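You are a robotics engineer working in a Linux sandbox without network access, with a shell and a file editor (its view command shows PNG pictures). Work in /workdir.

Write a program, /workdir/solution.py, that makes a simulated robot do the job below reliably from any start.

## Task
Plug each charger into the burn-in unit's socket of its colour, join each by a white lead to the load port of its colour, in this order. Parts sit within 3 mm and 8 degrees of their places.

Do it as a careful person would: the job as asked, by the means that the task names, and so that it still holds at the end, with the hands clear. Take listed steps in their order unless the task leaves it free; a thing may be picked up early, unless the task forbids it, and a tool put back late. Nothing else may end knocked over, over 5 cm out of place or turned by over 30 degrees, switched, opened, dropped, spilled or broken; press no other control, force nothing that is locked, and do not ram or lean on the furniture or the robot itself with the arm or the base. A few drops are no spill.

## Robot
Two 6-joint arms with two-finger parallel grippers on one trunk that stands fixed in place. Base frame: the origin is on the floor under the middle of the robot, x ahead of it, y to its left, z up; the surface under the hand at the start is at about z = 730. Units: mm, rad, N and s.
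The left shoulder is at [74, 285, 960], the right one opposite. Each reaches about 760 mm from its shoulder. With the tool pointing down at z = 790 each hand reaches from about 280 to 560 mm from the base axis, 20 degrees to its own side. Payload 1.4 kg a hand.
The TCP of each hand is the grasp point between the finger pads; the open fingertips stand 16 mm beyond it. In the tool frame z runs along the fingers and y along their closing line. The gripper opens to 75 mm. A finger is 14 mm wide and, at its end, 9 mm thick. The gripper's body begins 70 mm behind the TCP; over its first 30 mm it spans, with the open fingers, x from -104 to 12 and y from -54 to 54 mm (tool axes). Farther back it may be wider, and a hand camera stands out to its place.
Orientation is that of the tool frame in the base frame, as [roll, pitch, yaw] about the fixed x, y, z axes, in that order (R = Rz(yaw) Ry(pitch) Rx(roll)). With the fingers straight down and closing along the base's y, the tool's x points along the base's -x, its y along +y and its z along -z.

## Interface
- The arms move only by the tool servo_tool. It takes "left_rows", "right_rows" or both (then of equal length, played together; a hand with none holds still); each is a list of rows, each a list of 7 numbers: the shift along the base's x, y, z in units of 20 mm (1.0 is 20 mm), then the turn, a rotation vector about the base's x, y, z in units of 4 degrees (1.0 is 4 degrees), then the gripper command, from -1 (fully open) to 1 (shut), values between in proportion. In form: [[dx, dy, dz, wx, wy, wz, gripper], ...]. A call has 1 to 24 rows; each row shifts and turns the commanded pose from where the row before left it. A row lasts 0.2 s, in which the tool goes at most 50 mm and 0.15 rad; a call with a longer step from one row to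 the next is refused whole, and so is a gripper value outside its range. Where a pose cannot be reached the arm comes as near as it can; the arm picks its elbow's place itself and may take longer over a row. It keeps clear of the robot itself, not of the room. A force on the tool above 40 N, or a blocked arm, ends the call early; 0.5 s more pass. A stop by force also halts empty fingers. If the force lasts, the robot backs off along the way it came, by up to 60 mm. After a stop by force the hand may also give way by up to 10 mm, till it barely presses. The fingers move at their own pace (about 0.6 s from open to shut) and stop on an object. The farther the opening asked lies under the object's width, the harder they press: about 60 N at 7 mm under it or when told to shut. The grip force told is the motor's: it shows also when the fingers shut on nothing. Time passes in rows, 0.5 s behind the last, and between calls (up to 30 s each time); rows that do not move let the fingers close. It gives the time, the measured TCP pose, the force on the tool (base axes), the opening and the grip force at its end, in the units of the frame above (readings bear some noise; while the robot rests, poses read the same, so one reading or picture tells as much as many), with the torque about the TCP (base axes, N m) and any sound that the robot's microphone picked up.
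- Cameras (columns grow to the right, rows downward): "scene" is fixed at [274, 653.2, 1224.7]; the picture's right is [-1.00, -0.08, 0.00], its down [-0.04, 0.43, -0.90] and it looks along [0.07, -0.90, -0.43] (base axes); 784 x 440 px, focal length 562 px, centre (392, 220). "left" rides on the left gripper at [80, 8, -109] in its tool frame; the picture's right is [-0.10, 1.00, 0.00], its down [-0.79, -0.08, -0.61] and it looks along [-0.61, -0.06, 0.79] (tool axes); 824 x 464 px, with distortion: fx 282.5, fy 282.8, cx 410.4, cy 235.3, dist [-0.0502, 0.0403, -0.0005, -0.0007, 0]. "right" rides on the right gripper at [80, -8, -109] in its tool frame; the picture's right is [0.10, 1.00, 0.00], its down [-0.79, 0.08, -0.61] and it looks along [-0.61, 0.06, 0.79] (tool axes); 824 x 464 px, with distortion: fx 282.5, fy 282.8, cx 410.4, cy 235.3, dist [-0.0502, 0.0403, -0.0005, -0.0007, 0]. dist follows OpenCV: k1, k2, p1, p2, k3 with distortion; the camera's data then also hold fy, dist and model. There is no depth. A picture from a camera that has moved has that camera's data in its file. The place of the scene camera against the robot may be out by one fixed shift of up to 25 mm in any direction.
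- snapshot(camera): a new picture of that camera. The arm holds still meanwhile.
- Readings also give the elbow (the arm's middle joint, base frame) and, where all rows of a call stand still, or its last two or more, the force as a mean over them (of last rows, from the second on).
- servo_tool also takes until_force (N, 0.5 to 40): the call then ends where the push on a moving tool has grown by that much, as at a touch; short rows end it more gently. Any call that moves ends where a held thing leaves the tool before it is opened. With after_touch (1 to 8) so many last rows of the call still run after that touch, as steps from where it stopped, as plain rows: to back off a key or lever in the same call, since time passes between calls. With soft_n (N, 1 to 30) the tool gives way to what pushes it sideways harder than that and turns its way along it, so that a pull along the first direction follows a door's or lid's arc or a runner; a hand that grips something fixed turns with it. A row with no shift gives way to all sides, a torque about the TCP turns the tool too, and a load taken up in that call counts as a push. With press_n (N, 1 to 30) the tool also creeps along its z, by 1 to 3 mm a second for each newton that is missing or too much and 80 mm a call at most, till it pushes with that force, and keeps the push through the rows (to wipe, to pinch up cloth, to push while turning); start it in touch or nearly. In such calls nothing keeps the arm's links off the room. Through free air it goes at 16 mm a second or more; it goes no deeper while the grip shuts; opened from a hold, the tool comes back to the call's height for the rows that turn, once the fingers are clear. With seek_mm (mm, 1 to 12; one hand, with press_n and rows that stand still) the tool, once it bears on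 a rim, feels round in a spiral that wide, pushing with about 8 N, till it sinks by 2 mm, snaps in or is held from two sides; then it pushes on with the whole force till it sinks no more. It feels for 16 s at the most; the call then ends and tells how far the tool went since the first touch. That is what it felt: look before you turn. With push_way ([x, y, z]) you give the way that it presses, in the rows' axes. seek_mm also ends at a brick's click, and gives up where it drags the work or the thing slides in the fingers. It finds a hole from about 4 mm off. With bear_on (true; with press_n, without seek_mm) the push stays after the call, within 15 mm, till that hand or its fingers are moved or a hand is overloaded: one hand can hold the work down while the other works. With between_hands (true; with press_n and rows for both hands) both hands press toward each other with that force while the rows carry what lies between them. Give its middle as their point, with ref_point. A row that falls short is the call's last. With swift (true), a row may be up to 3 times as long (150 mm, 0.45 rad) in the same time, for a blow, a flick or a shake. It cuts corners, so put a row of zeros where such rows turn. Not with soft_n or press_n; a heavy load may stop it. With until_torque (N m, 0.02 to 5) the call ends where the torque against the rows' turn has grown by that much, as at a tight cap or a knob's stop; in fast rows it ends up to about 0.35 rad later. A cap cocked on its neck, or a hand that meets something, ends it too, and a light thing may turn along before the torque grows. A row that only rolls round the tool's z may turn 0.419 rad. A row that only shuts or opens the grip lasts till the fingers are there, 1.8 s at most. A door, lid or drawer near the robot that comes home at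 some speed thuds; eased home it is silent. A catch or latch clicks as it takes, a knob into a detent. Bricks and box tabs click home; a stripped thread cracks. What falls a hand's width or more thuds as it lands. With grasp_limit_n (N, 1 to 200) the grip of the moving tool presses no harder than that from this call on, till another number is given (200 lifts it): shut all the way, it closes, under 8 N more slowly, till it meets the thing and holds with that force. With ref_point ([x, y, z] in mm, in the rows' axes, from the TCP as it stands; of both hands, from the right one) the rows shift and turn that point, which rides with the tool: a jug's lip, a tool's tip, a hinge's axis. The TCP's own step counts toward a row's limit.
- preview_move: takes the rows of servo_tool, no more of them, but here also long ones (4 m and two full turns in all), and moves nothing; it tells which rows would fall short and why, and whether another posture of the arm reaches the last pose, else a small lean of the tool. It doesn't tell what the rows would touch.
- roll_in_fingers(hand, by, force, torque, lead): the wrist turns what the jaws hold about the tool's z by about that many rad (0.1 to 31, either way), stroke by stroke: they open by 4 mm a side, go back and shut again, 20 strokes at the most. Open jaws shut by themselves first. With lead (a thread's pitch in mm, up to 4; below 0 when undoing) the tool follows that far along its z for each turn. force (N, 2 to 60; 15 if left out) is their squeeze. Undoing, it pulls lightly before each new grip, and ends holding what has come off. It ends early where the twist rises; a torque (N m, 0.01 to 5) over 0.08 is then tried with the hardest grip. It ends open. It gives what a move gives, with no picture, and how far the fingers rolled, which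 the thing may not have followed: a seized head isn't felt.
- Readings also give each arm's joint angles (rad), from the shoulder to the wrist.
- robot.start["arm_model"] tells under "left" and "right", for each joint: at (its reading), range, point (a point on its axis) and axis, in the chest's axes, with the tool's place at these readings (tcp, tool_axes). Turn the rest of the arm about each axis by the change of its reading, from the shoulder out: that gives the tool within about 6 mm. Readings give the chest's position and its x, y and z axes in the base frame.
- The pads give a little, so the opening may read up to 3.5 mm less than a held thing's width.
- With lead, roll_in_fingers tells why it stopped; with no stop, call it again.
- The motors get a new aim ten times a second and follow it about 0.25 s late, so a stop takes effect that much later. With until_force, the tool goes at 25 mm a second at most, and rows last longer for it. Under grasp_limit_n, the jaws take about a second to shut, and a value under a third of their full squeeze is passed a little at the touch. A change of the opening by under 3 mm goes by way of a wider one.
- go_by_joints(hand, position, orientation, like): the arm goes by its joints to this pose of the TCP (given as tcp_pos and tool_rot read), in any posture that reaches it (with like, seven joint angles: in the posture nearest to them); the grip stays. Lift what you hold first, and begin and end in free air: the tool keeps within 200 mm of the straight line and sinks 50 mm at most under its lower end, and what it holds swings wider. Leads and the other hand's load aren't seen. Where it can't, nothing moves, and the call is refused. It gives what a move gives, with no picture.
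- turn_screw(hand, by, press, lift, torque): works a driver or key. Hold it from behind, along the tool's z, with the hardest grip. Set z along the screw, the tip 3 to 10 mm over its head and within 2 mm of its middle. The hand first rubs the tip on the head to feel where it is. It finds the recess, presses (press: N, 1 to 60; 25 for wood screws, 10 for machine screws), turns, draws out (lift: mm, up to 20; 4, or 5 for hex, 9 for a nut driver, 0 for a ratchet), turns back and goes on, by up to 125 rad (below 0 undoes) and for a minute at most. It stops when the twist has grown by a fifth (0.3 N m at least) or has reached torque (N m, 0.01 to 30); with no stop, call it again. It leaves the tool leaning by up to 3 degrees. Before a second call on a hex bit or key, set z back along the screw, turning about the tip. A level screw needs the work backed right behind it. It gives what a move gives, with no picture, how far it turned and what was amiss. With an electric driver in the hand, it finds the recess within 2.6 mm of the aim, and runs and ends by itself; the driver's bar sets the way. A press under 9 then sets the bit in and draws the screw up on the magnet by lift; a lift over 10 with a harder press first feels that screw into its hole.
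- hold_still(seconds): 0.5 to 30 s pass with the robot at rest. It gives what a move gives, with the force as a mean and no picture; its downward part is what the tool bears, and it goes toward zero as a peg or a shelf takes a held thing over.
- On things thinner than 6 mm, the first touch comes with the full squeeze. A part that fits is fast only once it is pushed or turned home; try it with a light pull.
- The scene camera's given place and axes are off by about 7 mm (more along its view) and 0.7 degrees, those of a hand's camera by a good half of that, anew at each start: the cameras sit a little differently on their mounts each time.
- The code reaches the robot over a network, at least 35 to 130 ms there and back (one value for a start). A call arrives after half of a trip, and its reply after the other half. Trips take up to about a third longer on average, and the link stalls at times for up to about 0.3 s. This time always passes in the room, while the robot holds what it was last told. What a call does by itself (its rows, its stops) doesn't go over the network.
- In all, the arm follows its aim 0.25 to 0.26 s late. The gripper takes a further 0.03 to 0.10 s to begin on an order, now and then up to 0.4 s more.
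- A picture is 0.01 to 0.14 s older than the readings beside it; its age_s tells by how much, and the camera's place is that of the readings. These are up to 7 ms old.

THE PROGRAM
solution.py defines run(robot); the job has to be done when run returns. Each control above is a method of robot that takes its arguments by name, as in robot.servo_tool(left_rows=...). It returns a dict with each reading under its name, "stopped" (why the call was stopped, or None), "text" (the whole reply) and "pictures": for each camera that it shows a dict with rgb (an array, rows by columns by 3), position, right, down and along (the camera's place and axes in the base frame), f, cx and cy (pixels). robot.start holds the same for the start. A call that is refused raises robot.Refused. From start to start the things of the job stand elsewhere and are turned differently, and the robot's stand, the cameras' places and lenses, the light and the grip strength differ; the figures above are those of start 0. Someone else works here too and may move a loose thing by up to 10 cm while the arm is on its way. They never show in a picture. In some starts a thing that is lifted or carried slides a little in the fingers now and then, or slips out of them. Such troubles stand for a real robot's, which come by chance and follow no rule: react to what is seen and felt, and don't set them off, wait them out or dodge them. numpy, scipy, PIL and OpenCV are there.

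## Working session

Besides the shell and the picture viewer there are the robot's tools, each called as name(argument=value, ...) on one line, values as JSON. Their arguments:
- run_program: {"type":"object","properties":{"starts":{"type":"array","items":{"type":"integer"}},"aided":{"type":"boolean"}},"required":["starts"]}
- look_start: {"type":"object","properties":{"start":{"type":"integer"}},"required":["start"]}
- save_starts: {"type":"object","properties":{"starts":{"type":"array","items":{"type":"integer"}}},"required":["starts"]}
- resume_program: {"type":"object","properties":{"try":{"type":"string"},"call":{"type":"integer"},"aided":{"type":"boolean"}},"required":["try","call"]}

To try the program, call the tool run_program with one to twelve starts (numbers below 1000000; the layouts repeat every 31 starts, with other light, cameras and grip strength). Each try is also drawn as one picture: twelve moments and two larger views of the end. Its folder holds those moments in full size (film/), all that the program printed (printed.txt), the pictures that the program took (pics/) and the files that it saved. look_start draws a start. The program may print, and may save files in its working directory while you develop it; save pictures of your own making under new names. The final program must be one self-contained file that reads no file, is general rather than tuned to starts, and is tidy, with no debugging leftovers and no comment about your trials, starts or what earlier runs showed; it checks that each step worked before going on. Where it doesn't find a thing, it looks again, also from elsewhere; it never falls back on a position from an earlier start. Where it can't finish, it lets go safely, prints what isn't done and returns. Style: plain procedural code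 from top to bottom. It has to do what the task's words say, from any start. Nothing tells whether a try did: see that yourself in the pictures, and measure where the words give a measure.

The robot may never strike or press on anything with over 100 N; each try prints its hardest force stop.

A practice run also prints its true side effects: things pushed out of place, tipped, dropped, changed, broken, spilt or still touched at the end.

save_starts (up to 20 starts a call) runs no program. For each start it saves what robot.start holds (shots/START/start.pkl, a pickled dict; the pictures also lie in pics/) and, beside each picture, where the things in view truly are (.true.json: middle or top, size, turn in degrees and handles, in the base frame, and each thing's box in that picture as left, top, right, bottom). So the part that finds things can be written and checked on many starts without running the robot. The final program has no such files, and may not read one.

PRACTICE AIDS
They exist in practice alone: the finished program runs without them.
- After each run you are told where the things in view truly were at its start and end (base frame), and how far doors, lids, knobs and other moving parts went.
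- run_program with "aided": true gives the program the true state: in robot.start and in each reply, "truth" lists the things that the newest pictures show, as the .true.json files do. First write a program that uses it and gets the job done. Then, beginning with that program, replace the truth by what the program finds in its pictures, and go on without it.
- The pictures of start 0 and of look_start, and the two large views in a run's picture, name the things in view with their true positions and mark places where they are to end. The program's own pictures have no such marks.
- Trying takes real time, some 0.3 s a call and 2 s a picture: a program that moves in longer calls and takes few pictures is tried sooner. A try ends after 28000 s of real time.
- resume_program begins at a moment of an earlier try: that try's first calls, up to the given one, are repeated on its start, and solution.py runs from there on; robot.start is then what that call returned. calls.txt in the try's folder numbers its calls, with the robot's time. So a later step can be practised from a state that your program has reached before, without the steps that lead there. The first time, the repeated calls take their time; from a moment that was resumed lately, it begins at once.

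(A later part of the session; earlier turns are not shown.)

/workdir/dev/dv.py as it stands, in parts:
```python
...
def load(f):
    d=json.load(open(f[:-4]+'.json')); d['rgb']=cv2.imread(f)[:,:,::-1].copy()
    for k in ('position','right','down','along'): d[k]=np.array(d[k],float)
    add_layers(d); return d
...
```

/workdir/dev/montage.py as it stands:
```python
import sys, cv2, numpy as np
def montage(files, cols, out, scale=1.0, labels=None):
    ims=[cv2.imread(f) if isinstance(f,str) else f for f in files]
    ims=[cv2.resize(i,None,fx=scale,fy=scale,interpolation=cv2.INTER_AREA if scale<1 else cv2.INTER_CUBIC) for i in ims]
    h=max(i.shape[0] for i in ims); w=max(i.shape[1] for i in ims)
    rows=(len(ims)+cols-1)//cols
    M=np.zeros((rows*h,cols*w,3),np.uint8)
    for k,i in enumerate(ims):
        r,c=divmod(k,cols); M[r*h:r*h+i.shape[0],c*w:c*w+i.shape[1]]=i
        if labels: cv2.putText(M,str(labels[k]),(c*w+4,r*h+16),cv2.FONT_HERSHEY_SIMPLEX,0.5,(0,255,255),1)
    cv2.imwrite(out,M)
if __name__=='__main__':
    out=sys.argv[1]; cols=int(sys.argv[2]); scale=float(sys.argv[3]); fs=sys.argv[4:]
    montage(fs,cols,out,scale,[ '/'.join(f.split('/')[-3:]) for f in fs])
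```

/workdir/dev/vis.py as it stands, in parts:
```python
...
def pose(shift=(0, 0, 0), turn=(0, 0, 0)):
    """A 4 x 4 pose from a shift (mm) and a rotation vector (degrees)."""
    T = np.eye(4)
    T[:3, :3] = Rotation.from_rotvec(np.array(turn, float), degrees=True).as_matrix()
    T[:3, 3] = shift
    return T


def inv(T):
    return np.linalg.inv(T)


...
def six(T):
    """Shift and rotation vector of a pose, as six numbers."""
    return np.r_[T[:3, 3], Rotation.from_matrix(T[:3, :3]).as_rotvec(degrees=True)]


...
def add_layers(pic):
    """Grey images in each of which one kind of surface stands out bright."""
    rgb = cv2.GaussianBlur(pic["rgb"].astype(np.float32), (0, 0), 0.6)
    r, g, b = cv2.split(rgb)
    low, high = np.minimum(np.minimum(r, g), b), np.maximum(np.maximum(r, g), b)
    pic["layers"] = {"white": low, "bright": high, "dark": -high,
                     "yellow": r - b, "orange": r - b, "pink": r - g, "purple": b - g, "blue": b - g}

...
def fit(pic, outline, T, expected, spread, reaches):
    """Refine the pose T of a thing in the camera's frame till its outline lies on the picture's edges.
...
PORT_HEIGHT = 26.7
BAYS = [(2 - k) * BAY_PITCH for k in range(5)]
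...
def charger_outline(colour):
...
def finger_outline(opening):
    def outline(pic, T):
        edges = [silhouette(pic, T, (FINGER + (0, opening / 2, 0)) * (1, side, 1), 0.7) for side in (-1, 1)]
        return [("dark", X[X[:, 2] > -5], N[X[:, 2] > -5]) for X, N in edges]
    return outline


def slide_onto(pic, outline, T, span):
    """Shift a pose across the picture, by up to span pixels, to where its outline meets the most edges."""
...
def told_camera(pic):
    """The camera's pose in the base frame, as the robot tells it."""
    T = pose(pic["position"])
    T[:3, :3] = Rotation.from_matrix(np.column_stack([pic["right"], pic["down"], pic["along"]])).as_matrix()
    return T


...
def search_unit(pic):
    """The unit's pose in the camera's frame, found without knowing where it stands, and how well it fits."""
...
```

View /workdir/dev/a.png

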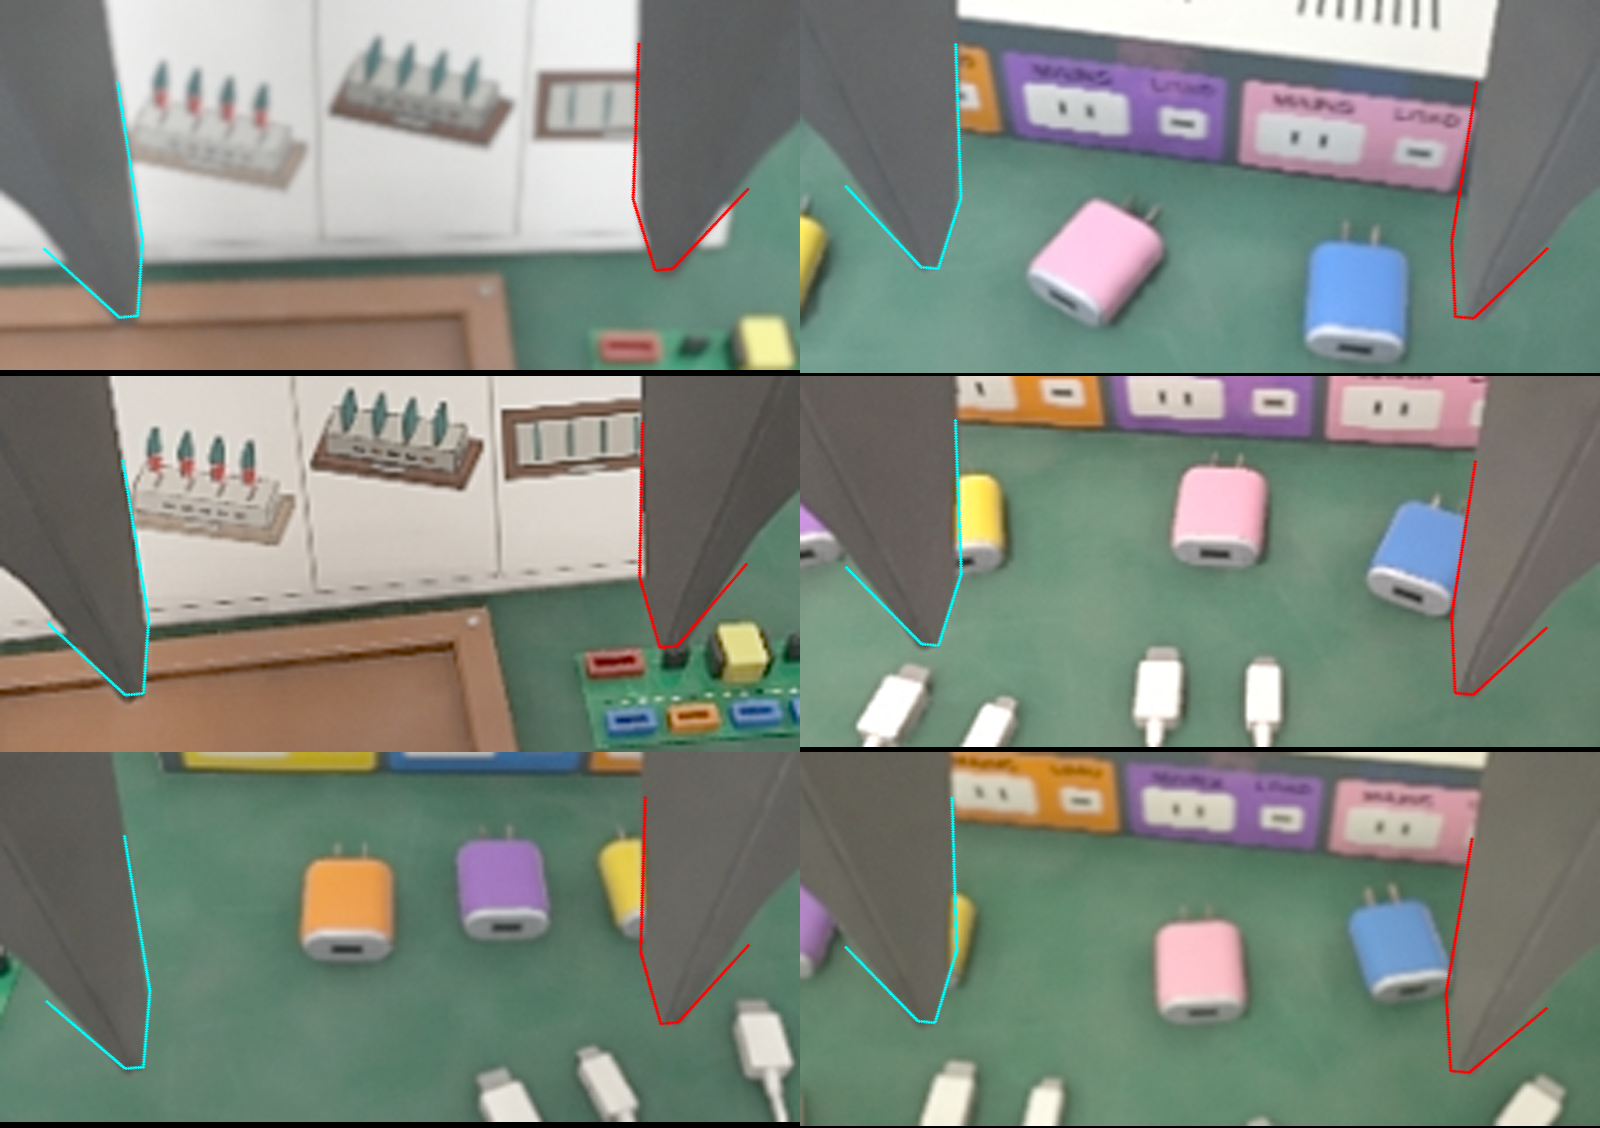

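```bash
cd /workdir; cat > dev/ctl.py <<'E'

# ---------------------------------------------------------------- arms

TILT = 30.0


def tool_pose(shift, tilt=TILT, yaw=0.0):
    """The tool with its fingers down, leaning ahead by tilt."""
    return pose(shift, (0, 0, yaw)) @ pose(turn=(0, 180 - tilt, 0))


def take_readings(arm, reply):
    name = arm["name"]
    arm["read"] = pose(reply[name + "_tcp_pos"])
    arm["read"][:3, :3] = Rotation.from_euler("xyz", reply[name + "_tool_rot"]).as_matrix()
    arm["opening"] = reply[name + "_grip_width"]
    arm["force"] = np.array(reply[name + "_contact_force"])


def new_arm(robot, name):
    arm = {"robot": robot, "name": name, "grip": -1.0, "fixes": []}
    take_readings(arm, robot.start)
    arm["aim"] = arm["read"].copy()
    return arm


def play(arm, rows, **options):
    reply = arm["robot"].servo_tool(**{arm["name"] + "_rows": rows}, **options)
    take_readings(arm, reply)
    return reply


def go_base(arm, goal, step=30.0, rest=1, **options):
    """Go straight to a pose in the base frame; False if the move was stopped."""
    shift = goal[:3, 3] - arm["aim"][:3, 3]
    turn = six(goal @ inv(arm["aim"]))[3:]
    n = int(min(24 - rest, max(1, np.ceil(np.linalg.norm(shift) / step), np.ceil(np.linalg.norm(turn) / 6))))
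    rows = [[*(shift / n / 20), *(turn / n / 4), arm["grip"]]] * n + [[0] * 6 + [arm["grip"]]] * rest
    reply = play(arm, rows, **options)
    arm["aim"] = arm["read"].copy() if reply["stopped"] else goal.copy()
    return not reply["stopped"]


def set_opening(arm, opening, **options):
    arm["grip"] = float(np.clip(1 - opening / 37.5, -1, 1))
    play(arm, [[0] * 6 + [arm["grip"]]] * 2, **options)


def note_fix(arm, true):
    """Remember where the tool truly was at this reading, and from all such pairs how the unit is turned."""
    arm["fixes"].append((arm["read"], true))
    read, seen = (np.array([complex(*pair[k][:2, 3]) for pair in arm["fixes"]]) for k in (0, 1))
    by_sight = np.exp(1j * np.radians(six(true @ inv(arm["read"]))[5]))
    by_travel = np.vdot(read - read.mean(), seen - seen.mean())
    arm["heading"] = pose(turn=(0, 0, np.degrees(np.angle(by_travel + 3000 * by_sight))))[:3, :3]


def in_unit(arm, T=None):
    """Where the tool truly is in the unit's frame at a reading (by default the newest one)."""
    T = arm["read"] if T is None else T
    read, true = arm["fixes"][-1]
    result = pose(true[:3, 3] + arm["heading"] @ (T[:3, 3] - read[:3, 3]))
    result[:3, :3] = true[:3, :3] @ read[:3, :3].T @ T[:3, :3]
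    return result


def in_base(arm, T):
    """The reading at which the tool truly stands at a pose in the unit's frame."""
    read, true = arm["fixes"][-1]
    result = pose(read[:3, 3] + arm["heading"].T @ (T[:3, 3] - true[:3, 3]))
    result[:3, :3] = read[:3, :3] @ true[:3, :3].T @ T[:3, :3]
    return result


def go(arm, goal, **options):
    return go_base(arm, in_base(arm, goal), **options)


def photo(arm):
    pic = dict(arm["robot"].snapshot(camera=arm["name"])["pictures"][arm["name"]])
    add_layers(pic)
    return pic


def look(arm):
    """A picture, with the camera's pose in the unit's frame as the unit's face shows it."""
    pic = photo(arm)
    expected = inv(in_unit(arm) @ arm["mount"])
    T, share = fit(pic, unit_outline, slide_onto(pic, unit_outline, expected, 24), expected, (15, 15, 15, 2, 2, 2), (4, 3, 2, 1.5))
    pic["fixed"] = share > 0.25
    print('   look', round(share, 2), six(inv(inv(expected)) @ inv(T)))
    if pic["fixed"]:
        note_fix(arm, inv(T) @ inv(arm["mount"]))
    pic["camera"] = in_unit(arm) @ arm["mount"]
    return pic


def get_bearings(arm):
    side = 1 if arm["name"] == "left" else -1
    go_base(arm, tool_pose((380, 190 * side, 890), 50, -30 * (side > 0)), rest=3)
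    pic = photo(arm)
    told = inv(told_camera(pic)) @ arm["read"]
    outline = finger_outline(arm["opening"])
    T, share = fit(pic, outline, slide_onto(pic, outline, told, 30), told, (8, 8, 8, 0.3, 0.3, 0.3), (4, 3, 2, 1.5))
    arm["mount"] = inv(T)
    U, q = search_unit(pic)
    print('fingers', share, six(inv(told) @ T), 'unit', q, six(told_camera(pic) @ U))
    note_fix(arm, inv(U) @ T)
    pic["camera"] = inv(U)
    return pic
E
cat > dev/rec.py <<'E'

import pickle, time, os
np.set_printoptions(precision=2, suppress=True, linewidth=200)
class Rec:
    def __init__(s,robot):
        s.robot=robot; s.start=robot.start; s.Refused=robot.Refused; s.log=[]; s.n=0
    def __getattr__(s,name):
        f=getattr(s.robot,name)
        def call(**k):
            r=f(**k); s.n+=1; s.last=r
            s.log.append((name,k,{a:(b if a!='pictures' else {c:{x:y for x,y in p.items() if x!='rgb'} for c,p in b.items()}) for a,b in r.items()}))
            return r
        return call
def save_state(name,rb,**k):
    arms=k['arms']; k['arms']={h:{x:y for x,y in a.items() if x!='robot'} for h,a in arms.items()}
    pickle.dump(k,open(name+'.pkl','wb')); print('STATE',name,'call',rb.n)
def load_state(f,rb):
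    k=pickle.load(open(f,'rb'))
    for a in k['arms'].values(): a['robot']=rb
    return k
def run(robot):
    rb=Rec(robot)
    try: work(rb)
    finally: pickle.dump((dict(rb.start,pictures=None),rb.log),open('log.pkl','wb'))
def truth(rb,name):
    return [(t['centre'],t.get('yaw'),t.get('tilt')) for t in rb.last.get('truth',[]) if name in t['name']]
def short(r,h='right'):
    return '| '.join(l for l in r['text'].split('\n') if not l.startswith(('left_','right_','chest','right joints','left joints')))
E
cat > dev/exp.py <<'E'

def work(rb):
    arms={h:new_arm(rb,h) for h in ('left','right')}
    L,R=arms['left'],arms['right']
    go_base(L,tool_pose((300,330,970),0))
    pic=get_bearings(R)
    org=inv(R['fixes'][-1][1]@inv(R['read']))
    t=[t for t in rb.start['truth'] if 'pink' in t['name']][0]
    P=pose(t['centre'],(0,0,t['yaw']+90))@pose((14,0,0)); P=inv(org)@P; P=pose((P[0,3],P[1,3],10),(0,0,six(P)[5]))
    o=charger_outline('pink'); G=tool_pose((-26,0,10))
    R['grip']=1-54/37.5
    for up in (50,18,0):
        go(R,pose((0,0,up))@P@G,rest=2,step=30 if up==50 else 10)
        pic=look(R); E=inv(pic['camera'])@P
        T,q=fit(pic,o,slide_onto(pic,o,E,40 if up==50 else 8),E,(20,20,.5,.5,.5,10),(4,3,2,1.5))
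        P=pic['camera']@T; print('part',q,six(P),'tool off',six(inv(P@G)@in_unit(R)))
    set_opening(R,0); print(R['opening'],short(rb.last))
    held=inv(in_unit(R))@P
    def see():
        nonlocal held
        pic=look(R); E=inv(R['mount'])@held
        T,q=fit(pic,o,slide_onto(pic,o,E,6),E,(3,3,3,3,3,3),(3,2,1.5))
        held=R['mount']@T; print('held',q,six(G@held),'in unit',six(pic['camera']@T),truth(rb,'pink'),'F',R['force'])
    see()
    go(R,pose((0,0,40))@P@G); see()
    S=pose((0,BAYS[4],PORT_HEIGHT))
    go(R,pose((-35,0,25))@S@inv(held),rest=2); see()
    for k in range(3):
        go(R,pose((-21,0,0))@S@inv(held),rest=3,step=10); see()
    save_state('s1',rb,arms=arms,held=held)
    r=play(R,[[0]*6+[1]]*3,press_n=15,seek_mm=4,push_way=list(R['heading'][0])); print(short(r)); see()
    print(six(inv(R['aim'])@R['read']))
    r=play(R,[[0]*6+[1]]*3); print(short(r)); print(six(inv(R['aim'])@R['read']),R['force'])
    rb.snapshot(camera='scene')
    set_opening(R,54); print(six(inv(R['aim'])@R['read']),R['force']); R['aim']=R['read'].copy()
    go(R,pose((-20,0,30))@in_unit(R),step=10); look(R); print(truth(rb,'pink'))
    pic=get_bearings(L)
E
cat dev/vis.py dev/ctl.py dev/rec.py dev/exp.py > solution.py
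```

```text
(no output)
```

run_program(starts=[6,0,1], aided=true)

```text
start 6: the program ran to its end; ended at 51 s after 30 calls; force stops 0; side effects: none; picture: runs/006_start6/film.png
truly, at the start (base frame, mm): yellow charger middle [502.0, -122.0, 740.0], turned -74.0 degrees; blue charger middle [500.0, -338.0, 740.0], turned -110.0 degrees; orange charger middle [489.0, 42.0, 740.0], turned -68.0 degrees; purple charger middle [500.0, -46.0, 740.0], turned -71.0 degrees; pink charger middle [517.0, -244.0, 740.0], turned -90.0 degrees; white lead middle [363.0, 111.0, 733.0]; wide usb plug middle [438.0, 144.0, 735.0], turned -82.0 degrees; narrow usb plug middle [443.0, 102.0, 735.0], turned -82.0 degrees; white lead middle [327.0, -19.0, 733.0]; wide usb plug middle [405.0, 8.0, 735.0], turned -86.0 degrees; narrow usb plug middle [407.0, -34.0, 735.0], turned -86.0 degrees; white lead middle [316.0, -128.0, 733.0]; wide usb plug middle [398.0, -123.0, 735.0], turned -102.0 degrees; narrow usb plug middle [388.0, -164.0, 735.0], turned -102.0 degrees; white lead middle [338.0, -255.0, 733.0]; wide usb plug middle [416.0, -229.0, 735.0], turned -87.0 degrees
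truly, at the end (base frame, mm): yellow charger middle [502.0, -122.0, 740.0], turned -74.0 degrees; blue charger middle [500.0, -339.0, 740.0], turned -111.0 degrees; orange charger middle [489.0, 42.0, 740.0], turned -68.0 degrees; purple charger middle [500.0, -46.0, 740.0], turned -71.0 degrees; pink charger middle [534.0, -308.0, 745.0], turned -99.0 degrees; white lead middle [363.0, 111.0, 733.0]; wide usb plug middle [438.0, 144.0, 735.0], turned -82.0 degrees; narrow usb plug middle [443.0, 102.0, 735.0], turned -82.0 degrees; white lead middle [327.0, -19.0, 733.0]; wide usb plug middle [405.0, 8.0, 735.0], turned -86.0 degrees; narrow usb plug middle [407.0, -34.0, 735.0], turned -86.0 degrees; white lead middle [316.0, -128.0, 733.0]; wide usb plug middle [398.0, -123.0, 735.0], turned -102.0 degrees; narrow usb plug middle [388.0, -164.0, 735.0], turned -102.0 degrees; white lead middle [338.0, -255.0, 733.0]; wide usb plug middle [416.0, -229.0, 735.0], turned -87.0 degrees
38 -40.81   0.07  -1.34   0.2 ]
   look 0.83 [ 0.06 -0.03  0.44 -0.15  0.03  0.06]
part 0.9907834101382489 [ -39.58 -131.83   10.56   -0.06    0.04    0.02] tool off [ -9.31  -0.87 -16.3    0.29   0.25   0.23]
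   look 0.74 [-0.64  0.24  0.28  0.11 -0.16  0.09]
part 0.9527171806052879 [ -39.71 -131.72   10.38   -0.03    0.3     0.24] tool off [ 0.52 -1.05 -1.63  0.42  0.03  0.42]
37.2 time_s: 16.3
   look 0.78 [ 0.01  0.45 -0.34  0.17  0.08 -0.05]
held 0.8002226207177964 [ 1.59  0.33 -1.17 -0.36  0.01  0.65] in unit [ -38.63 -132.35   10.35   -0.48    0.46    0.34] [([518.0, -245.0, 740.0], -90.0, 90)] F [-0.2  0.5  1.3]
   look 0.8 [-0.32 -1.93 -0.2  -0.12 -0.1   0.04]
held 0.7667719164924442 [ 1.25  0.2  -1.13 -0.22  0.32  0.52] in unit [ -39.67 -132.57   44.53   -0.34    0.47    0.21] [([518.0, -245.0, 775.0], -90.0, 90)] F [-0.3  0.1 -2. ]
   look 0.78 [-1.12  1.05  0.2  -0.09 -0.18 -0.25]
held 0.6533905739007995 [ 0.87  0.09  0.14  0.07 -1.17  0.41] in unit [ -38.38 -210.09   50.41   -0.12   -0.94   -0.66] [([520.0, -322.0, 780.0], -91.0, 90)] F [-0.6  0.2 -1.5]
   look 0.76 [-0.28  0.65 -0.17 -0.25  0.03  0.09]
held 0.8308609150074147 [ 1.43  0.18 -1.05 -0.67  0.01  0.44] in unit [ -18.67 -209.03   30.45   -0.69    0.22   -0.36] [([538.0, -321.0, 761.0], -91.0, 90)] F [-2.8  0.6  7. ]
   look 0.74 [ 1.2  -0.9   0.25 -0.26  0.43 -0.15]
held 0.7661779898184317 [ 1.38  0.06 -1.07 -0.49  0.08  0.28] in unit [ -16.94 -204.41   30.4     0.67   -0.99    0.35] [([540.0, -316.0, 760.0], -90.0, 91)] F [0.  1.3 8.5]
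   look 0.75 [ 0.56  0.46 -0.26  0.12  0.04  0.02]
held 0.7592492280183015 [ 1.55  0.14 -1.13 -0.51  0.01  0.37] in unit [ -16.93 -204.19   30.53    0.85   -0.93    0.33] [([540.0, -316.0, 760.0], -90.0, 91)] F [-1.5  1.8  6.8]
STATE s1 call 21
time_s: 43.3| the right tool went since the first touch: [1.2, 1.0, -2.6]
   look 0.76 [-1.74 -3.82 -0.18  0.84 -0.53  0.39]
held 0.7760419492368344 [ 1.21  0.06 -0.98 -0.26  0.12  0.21] in unit [ -18.19 -203.5    21.98   -0.2    11.32    0.53] [([539.0, -316.0, 754.0], -90.0, 79)] F [-12.4  -0.3  -6.3]
[-10.     7.16  -0.24  -0.14  10.33  -1.29]
time_s: 44.8
[-10.09   7.06  -0.41  -0.03  10.28  -1.3 ] [-12.4  -0.1  -5.5]
[-10.45   3.54  -1.41   0.84  10.43  -1.66] [-12.1  -2.5  -3.5]
   look 0.93 [-0.51  2.25  0.73 -0.42  0.1  -0.27]
[([534.0, -308.0, 745.0], -99.0, 90)]
fingers 0.34847334214857406 [-7.41  3.7  -1.23 -0.03  0.01  0.06] unit 0.9458630620216837 [ 577.34 -105.31  704.15   -0.18    5.03    1.95]

start 0: the program ran to its end; ended at 40 s after 30 calls; force stops 0; side effects: none; picture: runs/006_start0/film.png
truly, at the start (base frame, mm): yellow charger middle [513.0, -128.0, 740.0], turned -67.0 degrees; blue charger middle [503.0, -332.0, 740.0], turned -87.0 degrees; orange charger middle [493.0, 44.0, 740.0], turned -122.0 degrees; purple charger middle [507.0, -26.0, 740.0], turned -87.0 degrees; pink charger middle [516.0, -240.0, 740.0], turned -94.0 degrees; white lead middle [381.0, 133.0, 733.0]; wide usb plug middle [463.0, 146.0, 735.0], turned -96.0 degrees; narrow usb plug middle [457.0, 104.0, 735.0], turned -96.0 degrees; white lead middle [312.0, -32.0, 733.0]; wide usb plug middle [379.0, 16.0, 735.0], turned -69.0 degrees; narrow usb plug middle [393.0, -24.0, 735.0], turned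 -69.0 degrees; white lead middle [319.0, -143.0, 733.0]; wide usb plug middle [401.0, -134.0, 735.0], turned -99.0 degrees; narrow usb plug middle [393.0, -175.0, 735.0], turned -99.0 degrees; white lead middle [317.0, -255.0, 733.0]; wide usb plug middle [393.0, -220.0, 735.0], turned -81.0 degrees
truly, at the end (base frame, mm): yellow charger middle [513.0, -128.0, 740.0], turned -67.0 degrees; blue charger middle [503.0, -332.0, 740.0], turned -87.0 degrees; orange charger middle [493.0, 44.0, 740.0], turned -122.0 degrees; purple charger middle [507.0, -26.0, 740.0], turned -87.0 degrees; pink charger middle [546.0, -319.0, 759.0], turned -92.0 degrees; white lead middle [381.0, 133.0, 733.0]; wide usb plug middle [463.0, 146.0, 735.0], turned -96.0 degrees; narrow usb plug middle [457.0, 104.0, 735.0], turned -96.0 degrees; white lead middle [312.0, -32.0, 733.0]; wide usb plug middle [379.0, 16.0, 735.0], turned -69.0 degrees; narrow usb plug middle [393.0, -24.0, 735.0], turned -69.0 degrees; white lead middle [319.0, -143.0, 733.0]; wide usb plug middle [401.0, -134.0, 735.0], turned -99.0 degrees; narrow usb plug middle [393.0, -175.0, 735.0], turned -99.0 degrees; white lead middle [317.0, -255.0, 733.0]; wide usb plug middle [393.0, -220.0, 735.0], turned -81.0 degrees
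8.78   10.19   -0.39    0.04   -3.52] tool off [ -8.92  -3.41 -19.64  -1.24   0.47   0.  ]
   look 0.71 [-1.56 -2.79  0.7  -0.81  0.22  0.79]
part 0.8737694480202415 [ -41.76 -128.64   10.06   -0.24   -0.13   -3.61] tool off [ 0.74 -1.06 -0.43 -1.24 -0.3  -0.2 ]
36.9 time_s: 16.0
   look 0.75 [ 0.69 -0.45 -0.1  -0.12  0.01 -0.07]
held 0.7080707721882038 [ 1.49 -0.1  -0.2  -0.72  0.19  0.15] in unit [ -40.96 -128.96    9.95   -0.25   -0.43   -2.73] [([516.0, -240.0, 740.0], -93.0, 90)] F [-2.4 -0.1  2.3]
   look 0.8 [-0.56 -0.18 -0.67  0.59  0.01  0.04]
held 0.6233779632293426 [ 1.36 -0.09 -0.37 -0.79  0.51  0.19] in unit [ -43.66 -128.6    46.09   -0.77    0.91   -2.73] [([514.0, -240.0, 777.0], -93.0, 89)] F [ 1.   0.4 -2.2]
   look 0.77 [ 3.21 -0.77 -1.42 -0.39  0.36  0.67]
held 0.5867307517560608 [ 0.77  0.08  0.33 -0.47  0.05  0.55] in unit [ -43.33 -204.96   48.57    1.13    0.08   -0.19] [([515.0, -317.0, 778.0], -91.0, 90)] F [ 1.1  0.3 -1.2]
   look 0.76 [-0.86  1.44  0.07 -0.1  -0.08  0.15]
held 0.7444249058628941 [ 1.67 -0.19 -0.41 -1.2   0.31  0.01] in unit [ -20.63 -207.35   30.24   -0.07    0.22   -0.79] [([536.0, -319.0, 761.0], -91.0, 90)] F [-2.8  0.   4.1]
   look 0.75 [ 0.6   1.05  0.11  0.26 -0.01 -0.04]
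held 0.7785647967914203 [ 1.75 -0.18 -0.43 -1.2   0.27 -0.01] in unit [ -20.53 -207.23   30.33   -0.12    0.31   -0.81] [([536.0, -319.0, 761.0], -91.0, 90)] F [-0.9 -0.1  8.7]
   look 0.75 [ 0.96 -0.44  0.36 -0.18  0.08 -0.14]
held 0.7411525142085444 [ 1.9  -0.2  -0.51 -1.16  0.3   0.01] in unit [ -20.42 -207.01   30.55   -0.17   -0.28   -0.37] [([536.0, -319.0, 761.0], -90.0, 90)] F [-1.6  1.1  9.1]
STATE s1 call 21
time_s: 31.5| the right tool went since the first touch: [6.6, 0.1, 0.2]| stopped in row 3 (right hand): it sank and bears again, or is held from two sides; the commanded pose is now the measured one
   look 0.74 [-2.01 -0.84 -1.14  0.2  -0.03  0.27]
held 0.6700090382197131 [ 1.57 -0.19 -1.21 -1.16  2.45  0.08] in unit [ -11.04 -207.72   28.25   -0.21    5.34   -1.4 ] [([546.0, -319.0, 760.0], -91.0, 85)] F [-4.1  0.5  3.7]
[-12.59   2.43   2.5    1.14   3.09   1.14]
time_s: 33.0
[-12.42   2.52   2.39   1.14   3.2    1.24] [-2.5 -1.2  1.5]
[-12.54   2.13   2.22   1.2    3.2    1.34] [-1.3 -0.1  0.4]
   look 0.82 [ 0.78 -0.57  0.74  0.08  0.07 -0.09]
[([546.0, -319.0, 759.0], -92.0, 86)]
fingers 0.6233333333333333 [ 0.39 -0.72 -6.29 -0.03  0.04  0.02] unit 0.8917575518789247 [ 559.07 -119.91  740.6    -3.12    2.51    0.06]

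start 1: the program ran to its end; ended at 36 s after 30 calls; force stops 0; side effects: none; picture: runs/006_start1/film.png
truly, at the start (base frame, mm): yellow charger middle [433.0, -155.0, 740.0], turned -87.0 degrees; blue charger middle [458.0, -397.0, 740.0], turned -89.0 degrees; orange charger middle [464.0, 29.0, 740.0], turned -109.0 degrees; purple charger middle [455.0, -90.0, 740.0], turned -78.0 degrees; pink charger middle [459.0, -292.0, 740.0], turned -114.0 degrees; white lead middle [278.0, 44.0, 733.0]; wide usb plug middle [342.0, 96.0, 735.0], turned -66.0 degrees; narrow usb plug middle [358.0, 57.0, 735.0], turned -66.0 degrees; white lead middle [290.0, -66.0, 733.0]; wide usb plug middle [372.0, -74.0, 735.0], turned -111.0 degrees; narrow usb plug middle [355.0, -113.0, 735.0], turned -111.0 degrees; white lead middle [238.0, -194.0, 733.0]; wide usb plug middle [315.0, -165.0, 735.0], turned -85.0 degrees; narrow usb plug middle [317.0, -207.0, 735.0], turned -85.0 degrees; white lead middle [276.0, -251.0, 733.0]; wide usb plug middle [358.0, -248.0, 735.0], turned -103.0 degrees
truly, at the end (base frame, mm): yellow charger middle [433.0, -155.0, 740.0], turned -87.0 degrees; blue charger middle [459.0, -397.0, 740.0], turned -89.0 degrees; orange charger middle [464.0, 29.0, 740.0], turned -109.0 degrees; purple charger middle [455.0, -90.0, 740.0], turned -78.0 degrees; pink charger middle [497.0, -370.0, 757.0], turned -91.0 degrees; white lead middle [278.0, 44.0, 733.0]; wide usb plug middle [342.0, 96.0, 735.0], turned -66.0 degrees; narrow usb plug middle [358.0, 57.0, 735.0], turned -66.0 degrees; white lead middle [290.0, -66.0, 733.0]; wide usb plug middle [372.0, -74.0, 735.0], turned -111.0 degrees; narrow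 usb plug middle [355.0, -113.0, 735.0], turned -111.0 degrees; white lead middle [238.0, -194.0, 733.0]; wide usb plug middle [315.0, -165.0, 735.0], turned -85.0 degrees; narrow usb plug middle [317.0, -207.0, 735.0], turned -85.0 degrees; white lead middle [276.0, -251.0, 733.0]; wide usb plug middle [358.0, -248.0, 735.0], turned -103.0 degrees
35.49   10.44    0.09   -0.19  -23.76] tool off [ -8.37  -1.28 -16.08  -0.32   0.27  -0.42]
   look 0.56 [-0.26 -0.31  0.27 -0.07  0.02  0.03]
part 0.9300172474462661 [ -49.35 -135.57   10.05    0.17   -0.28  -23.81] tool off [ 1.8   0.09 -2.55 -0.42  0.28 -0.5 ]
37.1 time_s: 14.5
   look 0.62 [ 0.7   0.03 -0.37 -0.02  0.12 -0.01]
held 0.8313780592081133 [ 3.49 -0.35 -0.6   0.08 -0.4  -0.71] in unit [ -48.83 -135.56    9.84    0.05   -0.51  -23.87] [([459.0, -292.0, 740.0], -114.0, 90)] F [0.6 0.1 1.6]
   look 0.7 [ 0.26  0.58 -0.73  0.61 -0.12 -0.19]
held 0.675180497863483 [ 2.83 -0.53 -0.48  0.36  0.   -0.85] in unit [ -47.76 -135.17   46.87    0.32    0.27  -24.08] [([461.0, -292.0, 777.0], -114.0, 90)] F [-0.1  0.3 -0.7]
   look 0.8 [ 0.51  0.29 -0.64  0.06 -0.3  -0.15]
held 0.5880669567072503 [ 2.57 -0.31 -0.04  0.39 -0.36 -0.59] in unit [ -35.75 -211.14   54.3    -0.32   -0.66   -0.79] [([472.0, -373.0, 783.0], -91.0, 91)] F [-1.8  0.8  0.1]
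   look 0.75 [-0.63 -0.63  0.2  -0.38  0.01  0.07]
held 0.7974726359049479 [ 3.23 -0.32 -0.65 -0.15 -0.17 -0.73] in unit [ -22.49 -207.49   27.78   -0.42    0.11   -0.03] [([485.0, -369.0, 758.0], -90.0, 90)] F [-3.7  0.4  6.2]
   look 0.75 [ 0.52 -0.38  0.43 -0.02  0.06 -0.09]
held 0.8073240209508825 [ 3.42 -0.33 -0.71 -0.05 -0.23 -0.76] in unit [ -20.15 -207.59   27.92   -0.28   -0.15   -0.01] [([487.0, -369.0, 758.0], -90.0, 90)] F [-1.   0.4  2.6]
   look 0.75 [ 0.54  0.28  0.06  0.03  0.02 -0.04]
held 0.8006208914297598 [ 3.42 -0.34 -0.72 -0.2  -0.23 -0.75] in unit [ -20.16 -207.54   27.94   -0.46   -0.13   -0.09] [([487.0, -369.0, 758.0], -90.0, 90)] F [-0.8  1.1  2.4]
STATE s1 call 21
time_s: 28.0| the right tool went since the first touch: [5.8, -0.2, 0.9]| stopped in row 3 (right hand): it sank and bears again, or is held from two sides; the commanded pose is now the measured one
   look 0.76 [-2.44 -0.96 -0.51  0.04  0.11  0.09]
held 0.8004831384729456 [ 3.22 -0.4  -0.48 -0.03 -0.57 -0.81] in unit [ -10.07 -208.18   27.33    0.12    2.56   -0.29] [([497.0, -370.0, 758.0], -90.0, 88)] F [-5.3 -0.1  4.1]
[-11.95   1.76   3.74   0.12   2.81   0.31]
time_s: 29.4
[-11.69   1.76   3.6    0.12   2.87   0.31] [-5.   0.2  2.1]
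[-11.12   1.46   3.17   0.24   2.98   0.32] [ 0.2  0.8 -0.5]
   look 0.82 [ 2.32  0.09  0.52  0.14  0.09 -0.1 ]
[([497.0, -370.0, 757.0], -91.0, 89)]
fingers 0.6047297297297297 [-0.37  0.04 -3.61  0.    0.04 -0.03] unit 0.24280597201696183 [ 527.43 -196.66  744.5    -4.06    0.93  -11.49]
```

```bash
cd /workdir; ls runs/006_start1/pics/*png | xargs -n1 basename | tr '\n' ' '; python3 dev/montage.py dev/m.png 2 1.0 $(ls runs/006_start1/pics/*right.png | sed -n '2p;6p;11p;12p') $(ls runs/006_start6/pics/*right.png | sed -n '12p') $(ls runs/006_start0/pics/*scene.png | sed -n '2p') $(ls runs/006_start1/pics/*left.png | sed -n '2p') $(ls runs/006_start6/pics/*left.png | sed -n '2p'); grep fingers runs/006_*/printed.txt
```

```text
000_left.png 000_right.png 000_scene.png 003_right.png 006_right.png 008_right.png 010_right.png 013_right.png 015_right.png 017_right.png 020_right.png 022_right.png 024_right.png 027_right.png 029_scene.png 032_right.png 035_left.png runs/006_start0/printed.txt:fingers 0.5928338762214984 [ 0.74 -0.31 -8.37  0.12  0.05 -0.13] unit 1.0 [ 568.65 -105.71  752.58    2.91   -1.57   -1.82]
runs/006_start0/printed.txt:fingers 0.6233333333333333 [ 0.39 -0.72 -6.29 -0.03  0.04  0.02] unit 0.8917575518789247 [ 559.07 -119.91  740.6    -3.12    2.51    0.06]
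runs/006_start1/printed.txt:fingers 0.6195286195286195 [-0.92  2.21 -4.64  0.    0.04  0.02] unit 1.0 [ 513.12 -155.08  723.2     2.02    2.24   -0.49]
runs/006_start1/printed.txt:fingers 0.6047297297297297 [-0.37  0.04 -3.61  0.    0.04 -0.03] unit 0.24280597201696183 [ 527.43 -196.66  744.5    -4.06    0.93  -11.49]
runs/006_start6/printed.txt:fingers 0.6550522648083623 [0.97 3.25 0.95 0.02 0.04 0.04] unit 1.0 [ 568.95 -117.2   713.91   -1.45    1.78   -0.81]
runs/006_start6/printed.txt:fingers 0.34847334214857406 [-7.41  3.7  -1.23 -0.03  0.01  0.06] unit 0.9458630620216837 [ 577.34 -105.31  704.15   -0.18    5.03    1.95]
```

View /workdir/dev/m.png

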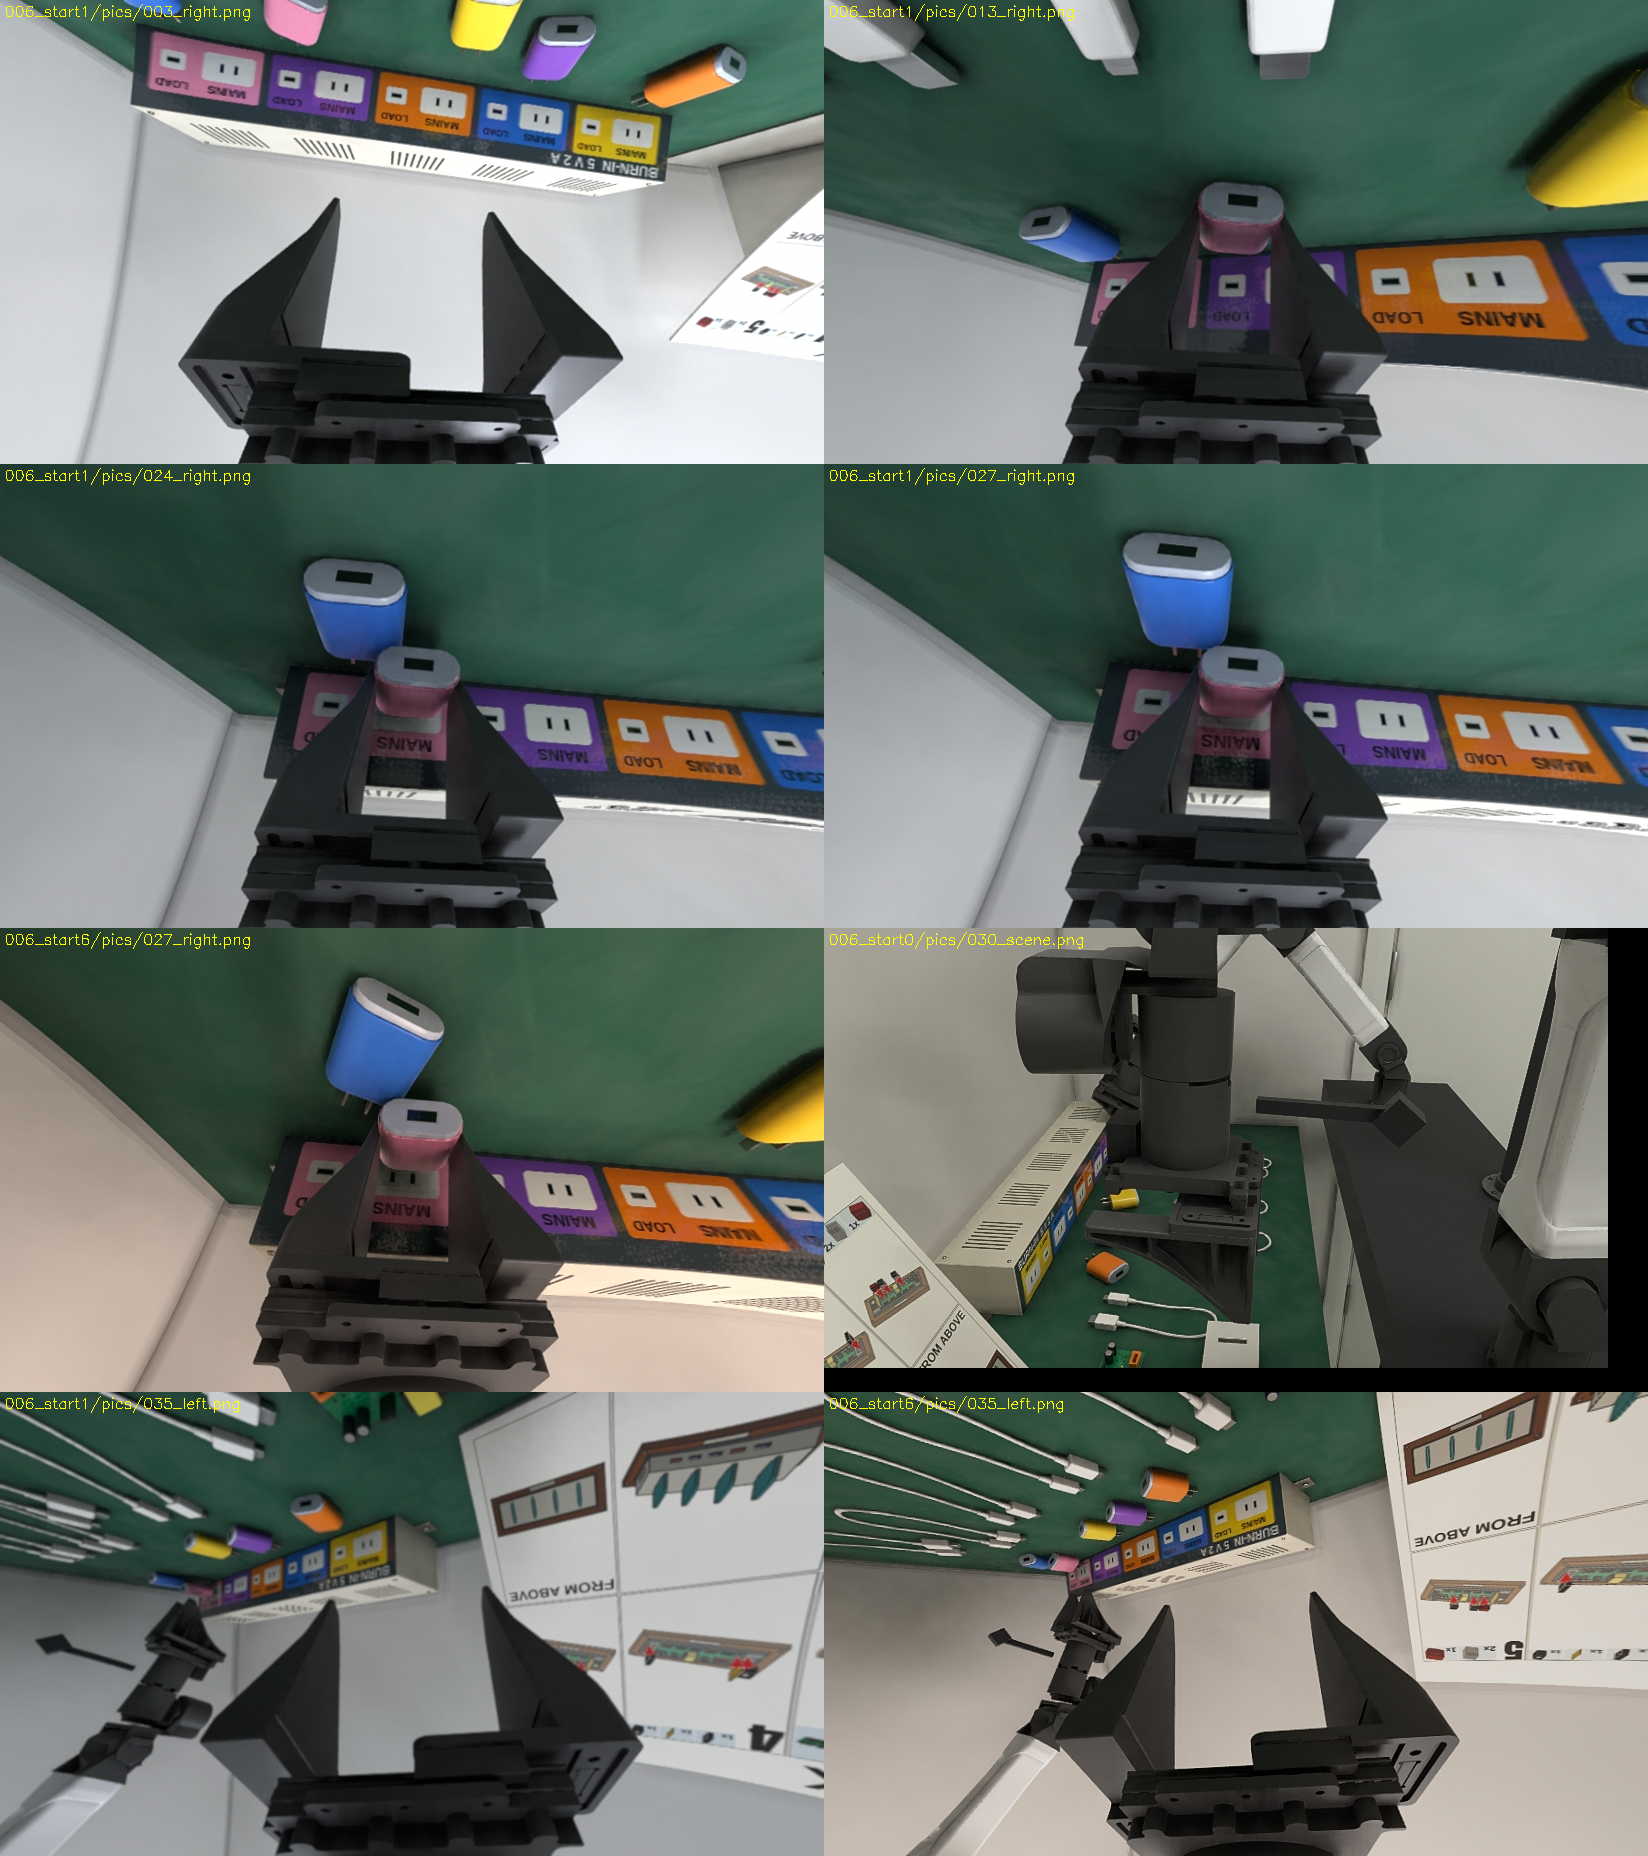

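```bash
cd /workdir; cat > dev/exp.py <<'E'

def work(rb):
    st=load_state('/workdir/runs/006_start1/s1.pkl',rb); R=st['arms']['right']
    take_readings(R,rb.start); R['aim']=R['read'].copy(); A=R['aim'].copy()
    f=open('out.txt','w'); data=[]
    def step(d,w=(0,0,0)):
        T=pose(turn=w)@A; T[:3,3]=A[:3,3]+d
        go_base(R,T,rest=3,step=5)
        r=rb.last; data.append((R['aim'].copy(),R['read'].copy(),r['right_joint angles'],r.get('right_mean force'),r['right_ft_torque']))
        print(d,w,'moved',R['read'][:3,3]-A[:3,3],six(R['read']@inv(A))[3:],'F',r.get('right_mean force'),r['right_ft_torque'],truth(rb,'pink'),short(r),file=f)
    for x in (0,5,10,15,20,25,30): step((x,0,0))
    step((0,0,0))
    for x in (10,20,30,40,50,60): step((x,0,0.6*x),(0,-x*0.22,0))
    step((0,0,0))
    for y in (5,10,-5,-10,0): step((0,y,0))
    for z in (5,10,-5,-10,0): step((0,0,z))
    pickle.dump(data,open('data.pkl','wb')); f.close()
E
cat dev/vis.py dev/ctl.py dev/rec.py dev/exp.py > solution.py; sed -n 20,24p runs/006_start1/calls.txt
```

```text
20 23.1 s servo_tool
21 23.2 s snapshot
22 28.0 s servo_tool
23 28.1 s snapshot
24 29.4 s servo_tool
```

resume_program(try="006_start1", call=22, aided=true)

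```text
start 1: the program ran to its end; ended at 77 s after 25 calls; force stops 0; side effects: pink charger is still touched; picture: runs/007_start1/film.png
truly, at the start (base frame, mm): yellow charger middle [433.0, -155.0, 740.0], turned -87.0 degrees; blue charger middle [458.0, -397.0, 740.0], turned -89.0 degrees; orange charger middle [464.0, 29.0, 740.0], turned -109.0 degrees; purple charger middle [455.0, -90.0, 740.0], turned -78.0 degrees; pink charger middle [459.0, -292.0, 740.0], turned -114.0 degrees; white lead middle [278.0, 44.0, 733.0]; wide usb plug middle [342.0, 96.0, 735.0], turned -66.0 degrees; narrow usb plug middle [358.0, 57.0, 735.0], turned -66.0 degrees; white lead middle [290.0, -66.0, 733.0]; wide usb plug middle [372.0, -74.0, 735.0], turned -111.0 degrees; narrow usb plug middle [355.0, -113.0, 735.0], turned -111.0 degrees; white lead middle [238.0, -194.0, 733.0]; wide usb plug middle [315.0, -165.0, 735.0], turned -85.0 degrees; narrow usb plug middle [317.0, -207.0, 735.0], turned -85.0 degrees; white lead middle [276.0, -251.0, 733.0]; wide usb plug middle [358.0, -248.0, 735.0], turned -103.0 degrees
truly, at the end (base frame, mm): yellow charger middle [433.0, -155.0, 740.0], turned -87.0 degrees; blue charger middle [458.0, -398.0, 740.0], turned -90.0 degrees; orange charger middle [464.0, 29.0, 740.0], turned -109.0 degrees; purple charger middle [455.0, -90.0, 740.0], turned -78.0 degrees; pink charger middle [496.0, -370.0, 767.0], turned -91.0 degrees; white lead middle [278.0, 44.0, 733.0]; wide usb plug middle [342.0, 96.0, 735.0], turned -66.0 degrees; narrow usb plug middle [358.0, 57.0, 735.0], turned -66.0 degrees; white lead middle [290.0, -66.0, 733.0]; wide usb plug middle [372.0, -74.0, 735.0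], turned -111.0 degrees; narrow usb plug middle [355.0, -113.0, 735.0], turned -111.0 degrees; white lead middle [238.0, -194.0, 733.0]; wide usb plug middle [315.0, -165.0, 735.0], turned -85.0 degrees; narrow usb plug middle [317.0, -207.0, 735.0], turned -85.0 degrees; white lead middle [276.0, -251.0, 733.0]; wide usb plug middle [358.0, -248.0, 735.0], turned -103.0 degrees
```

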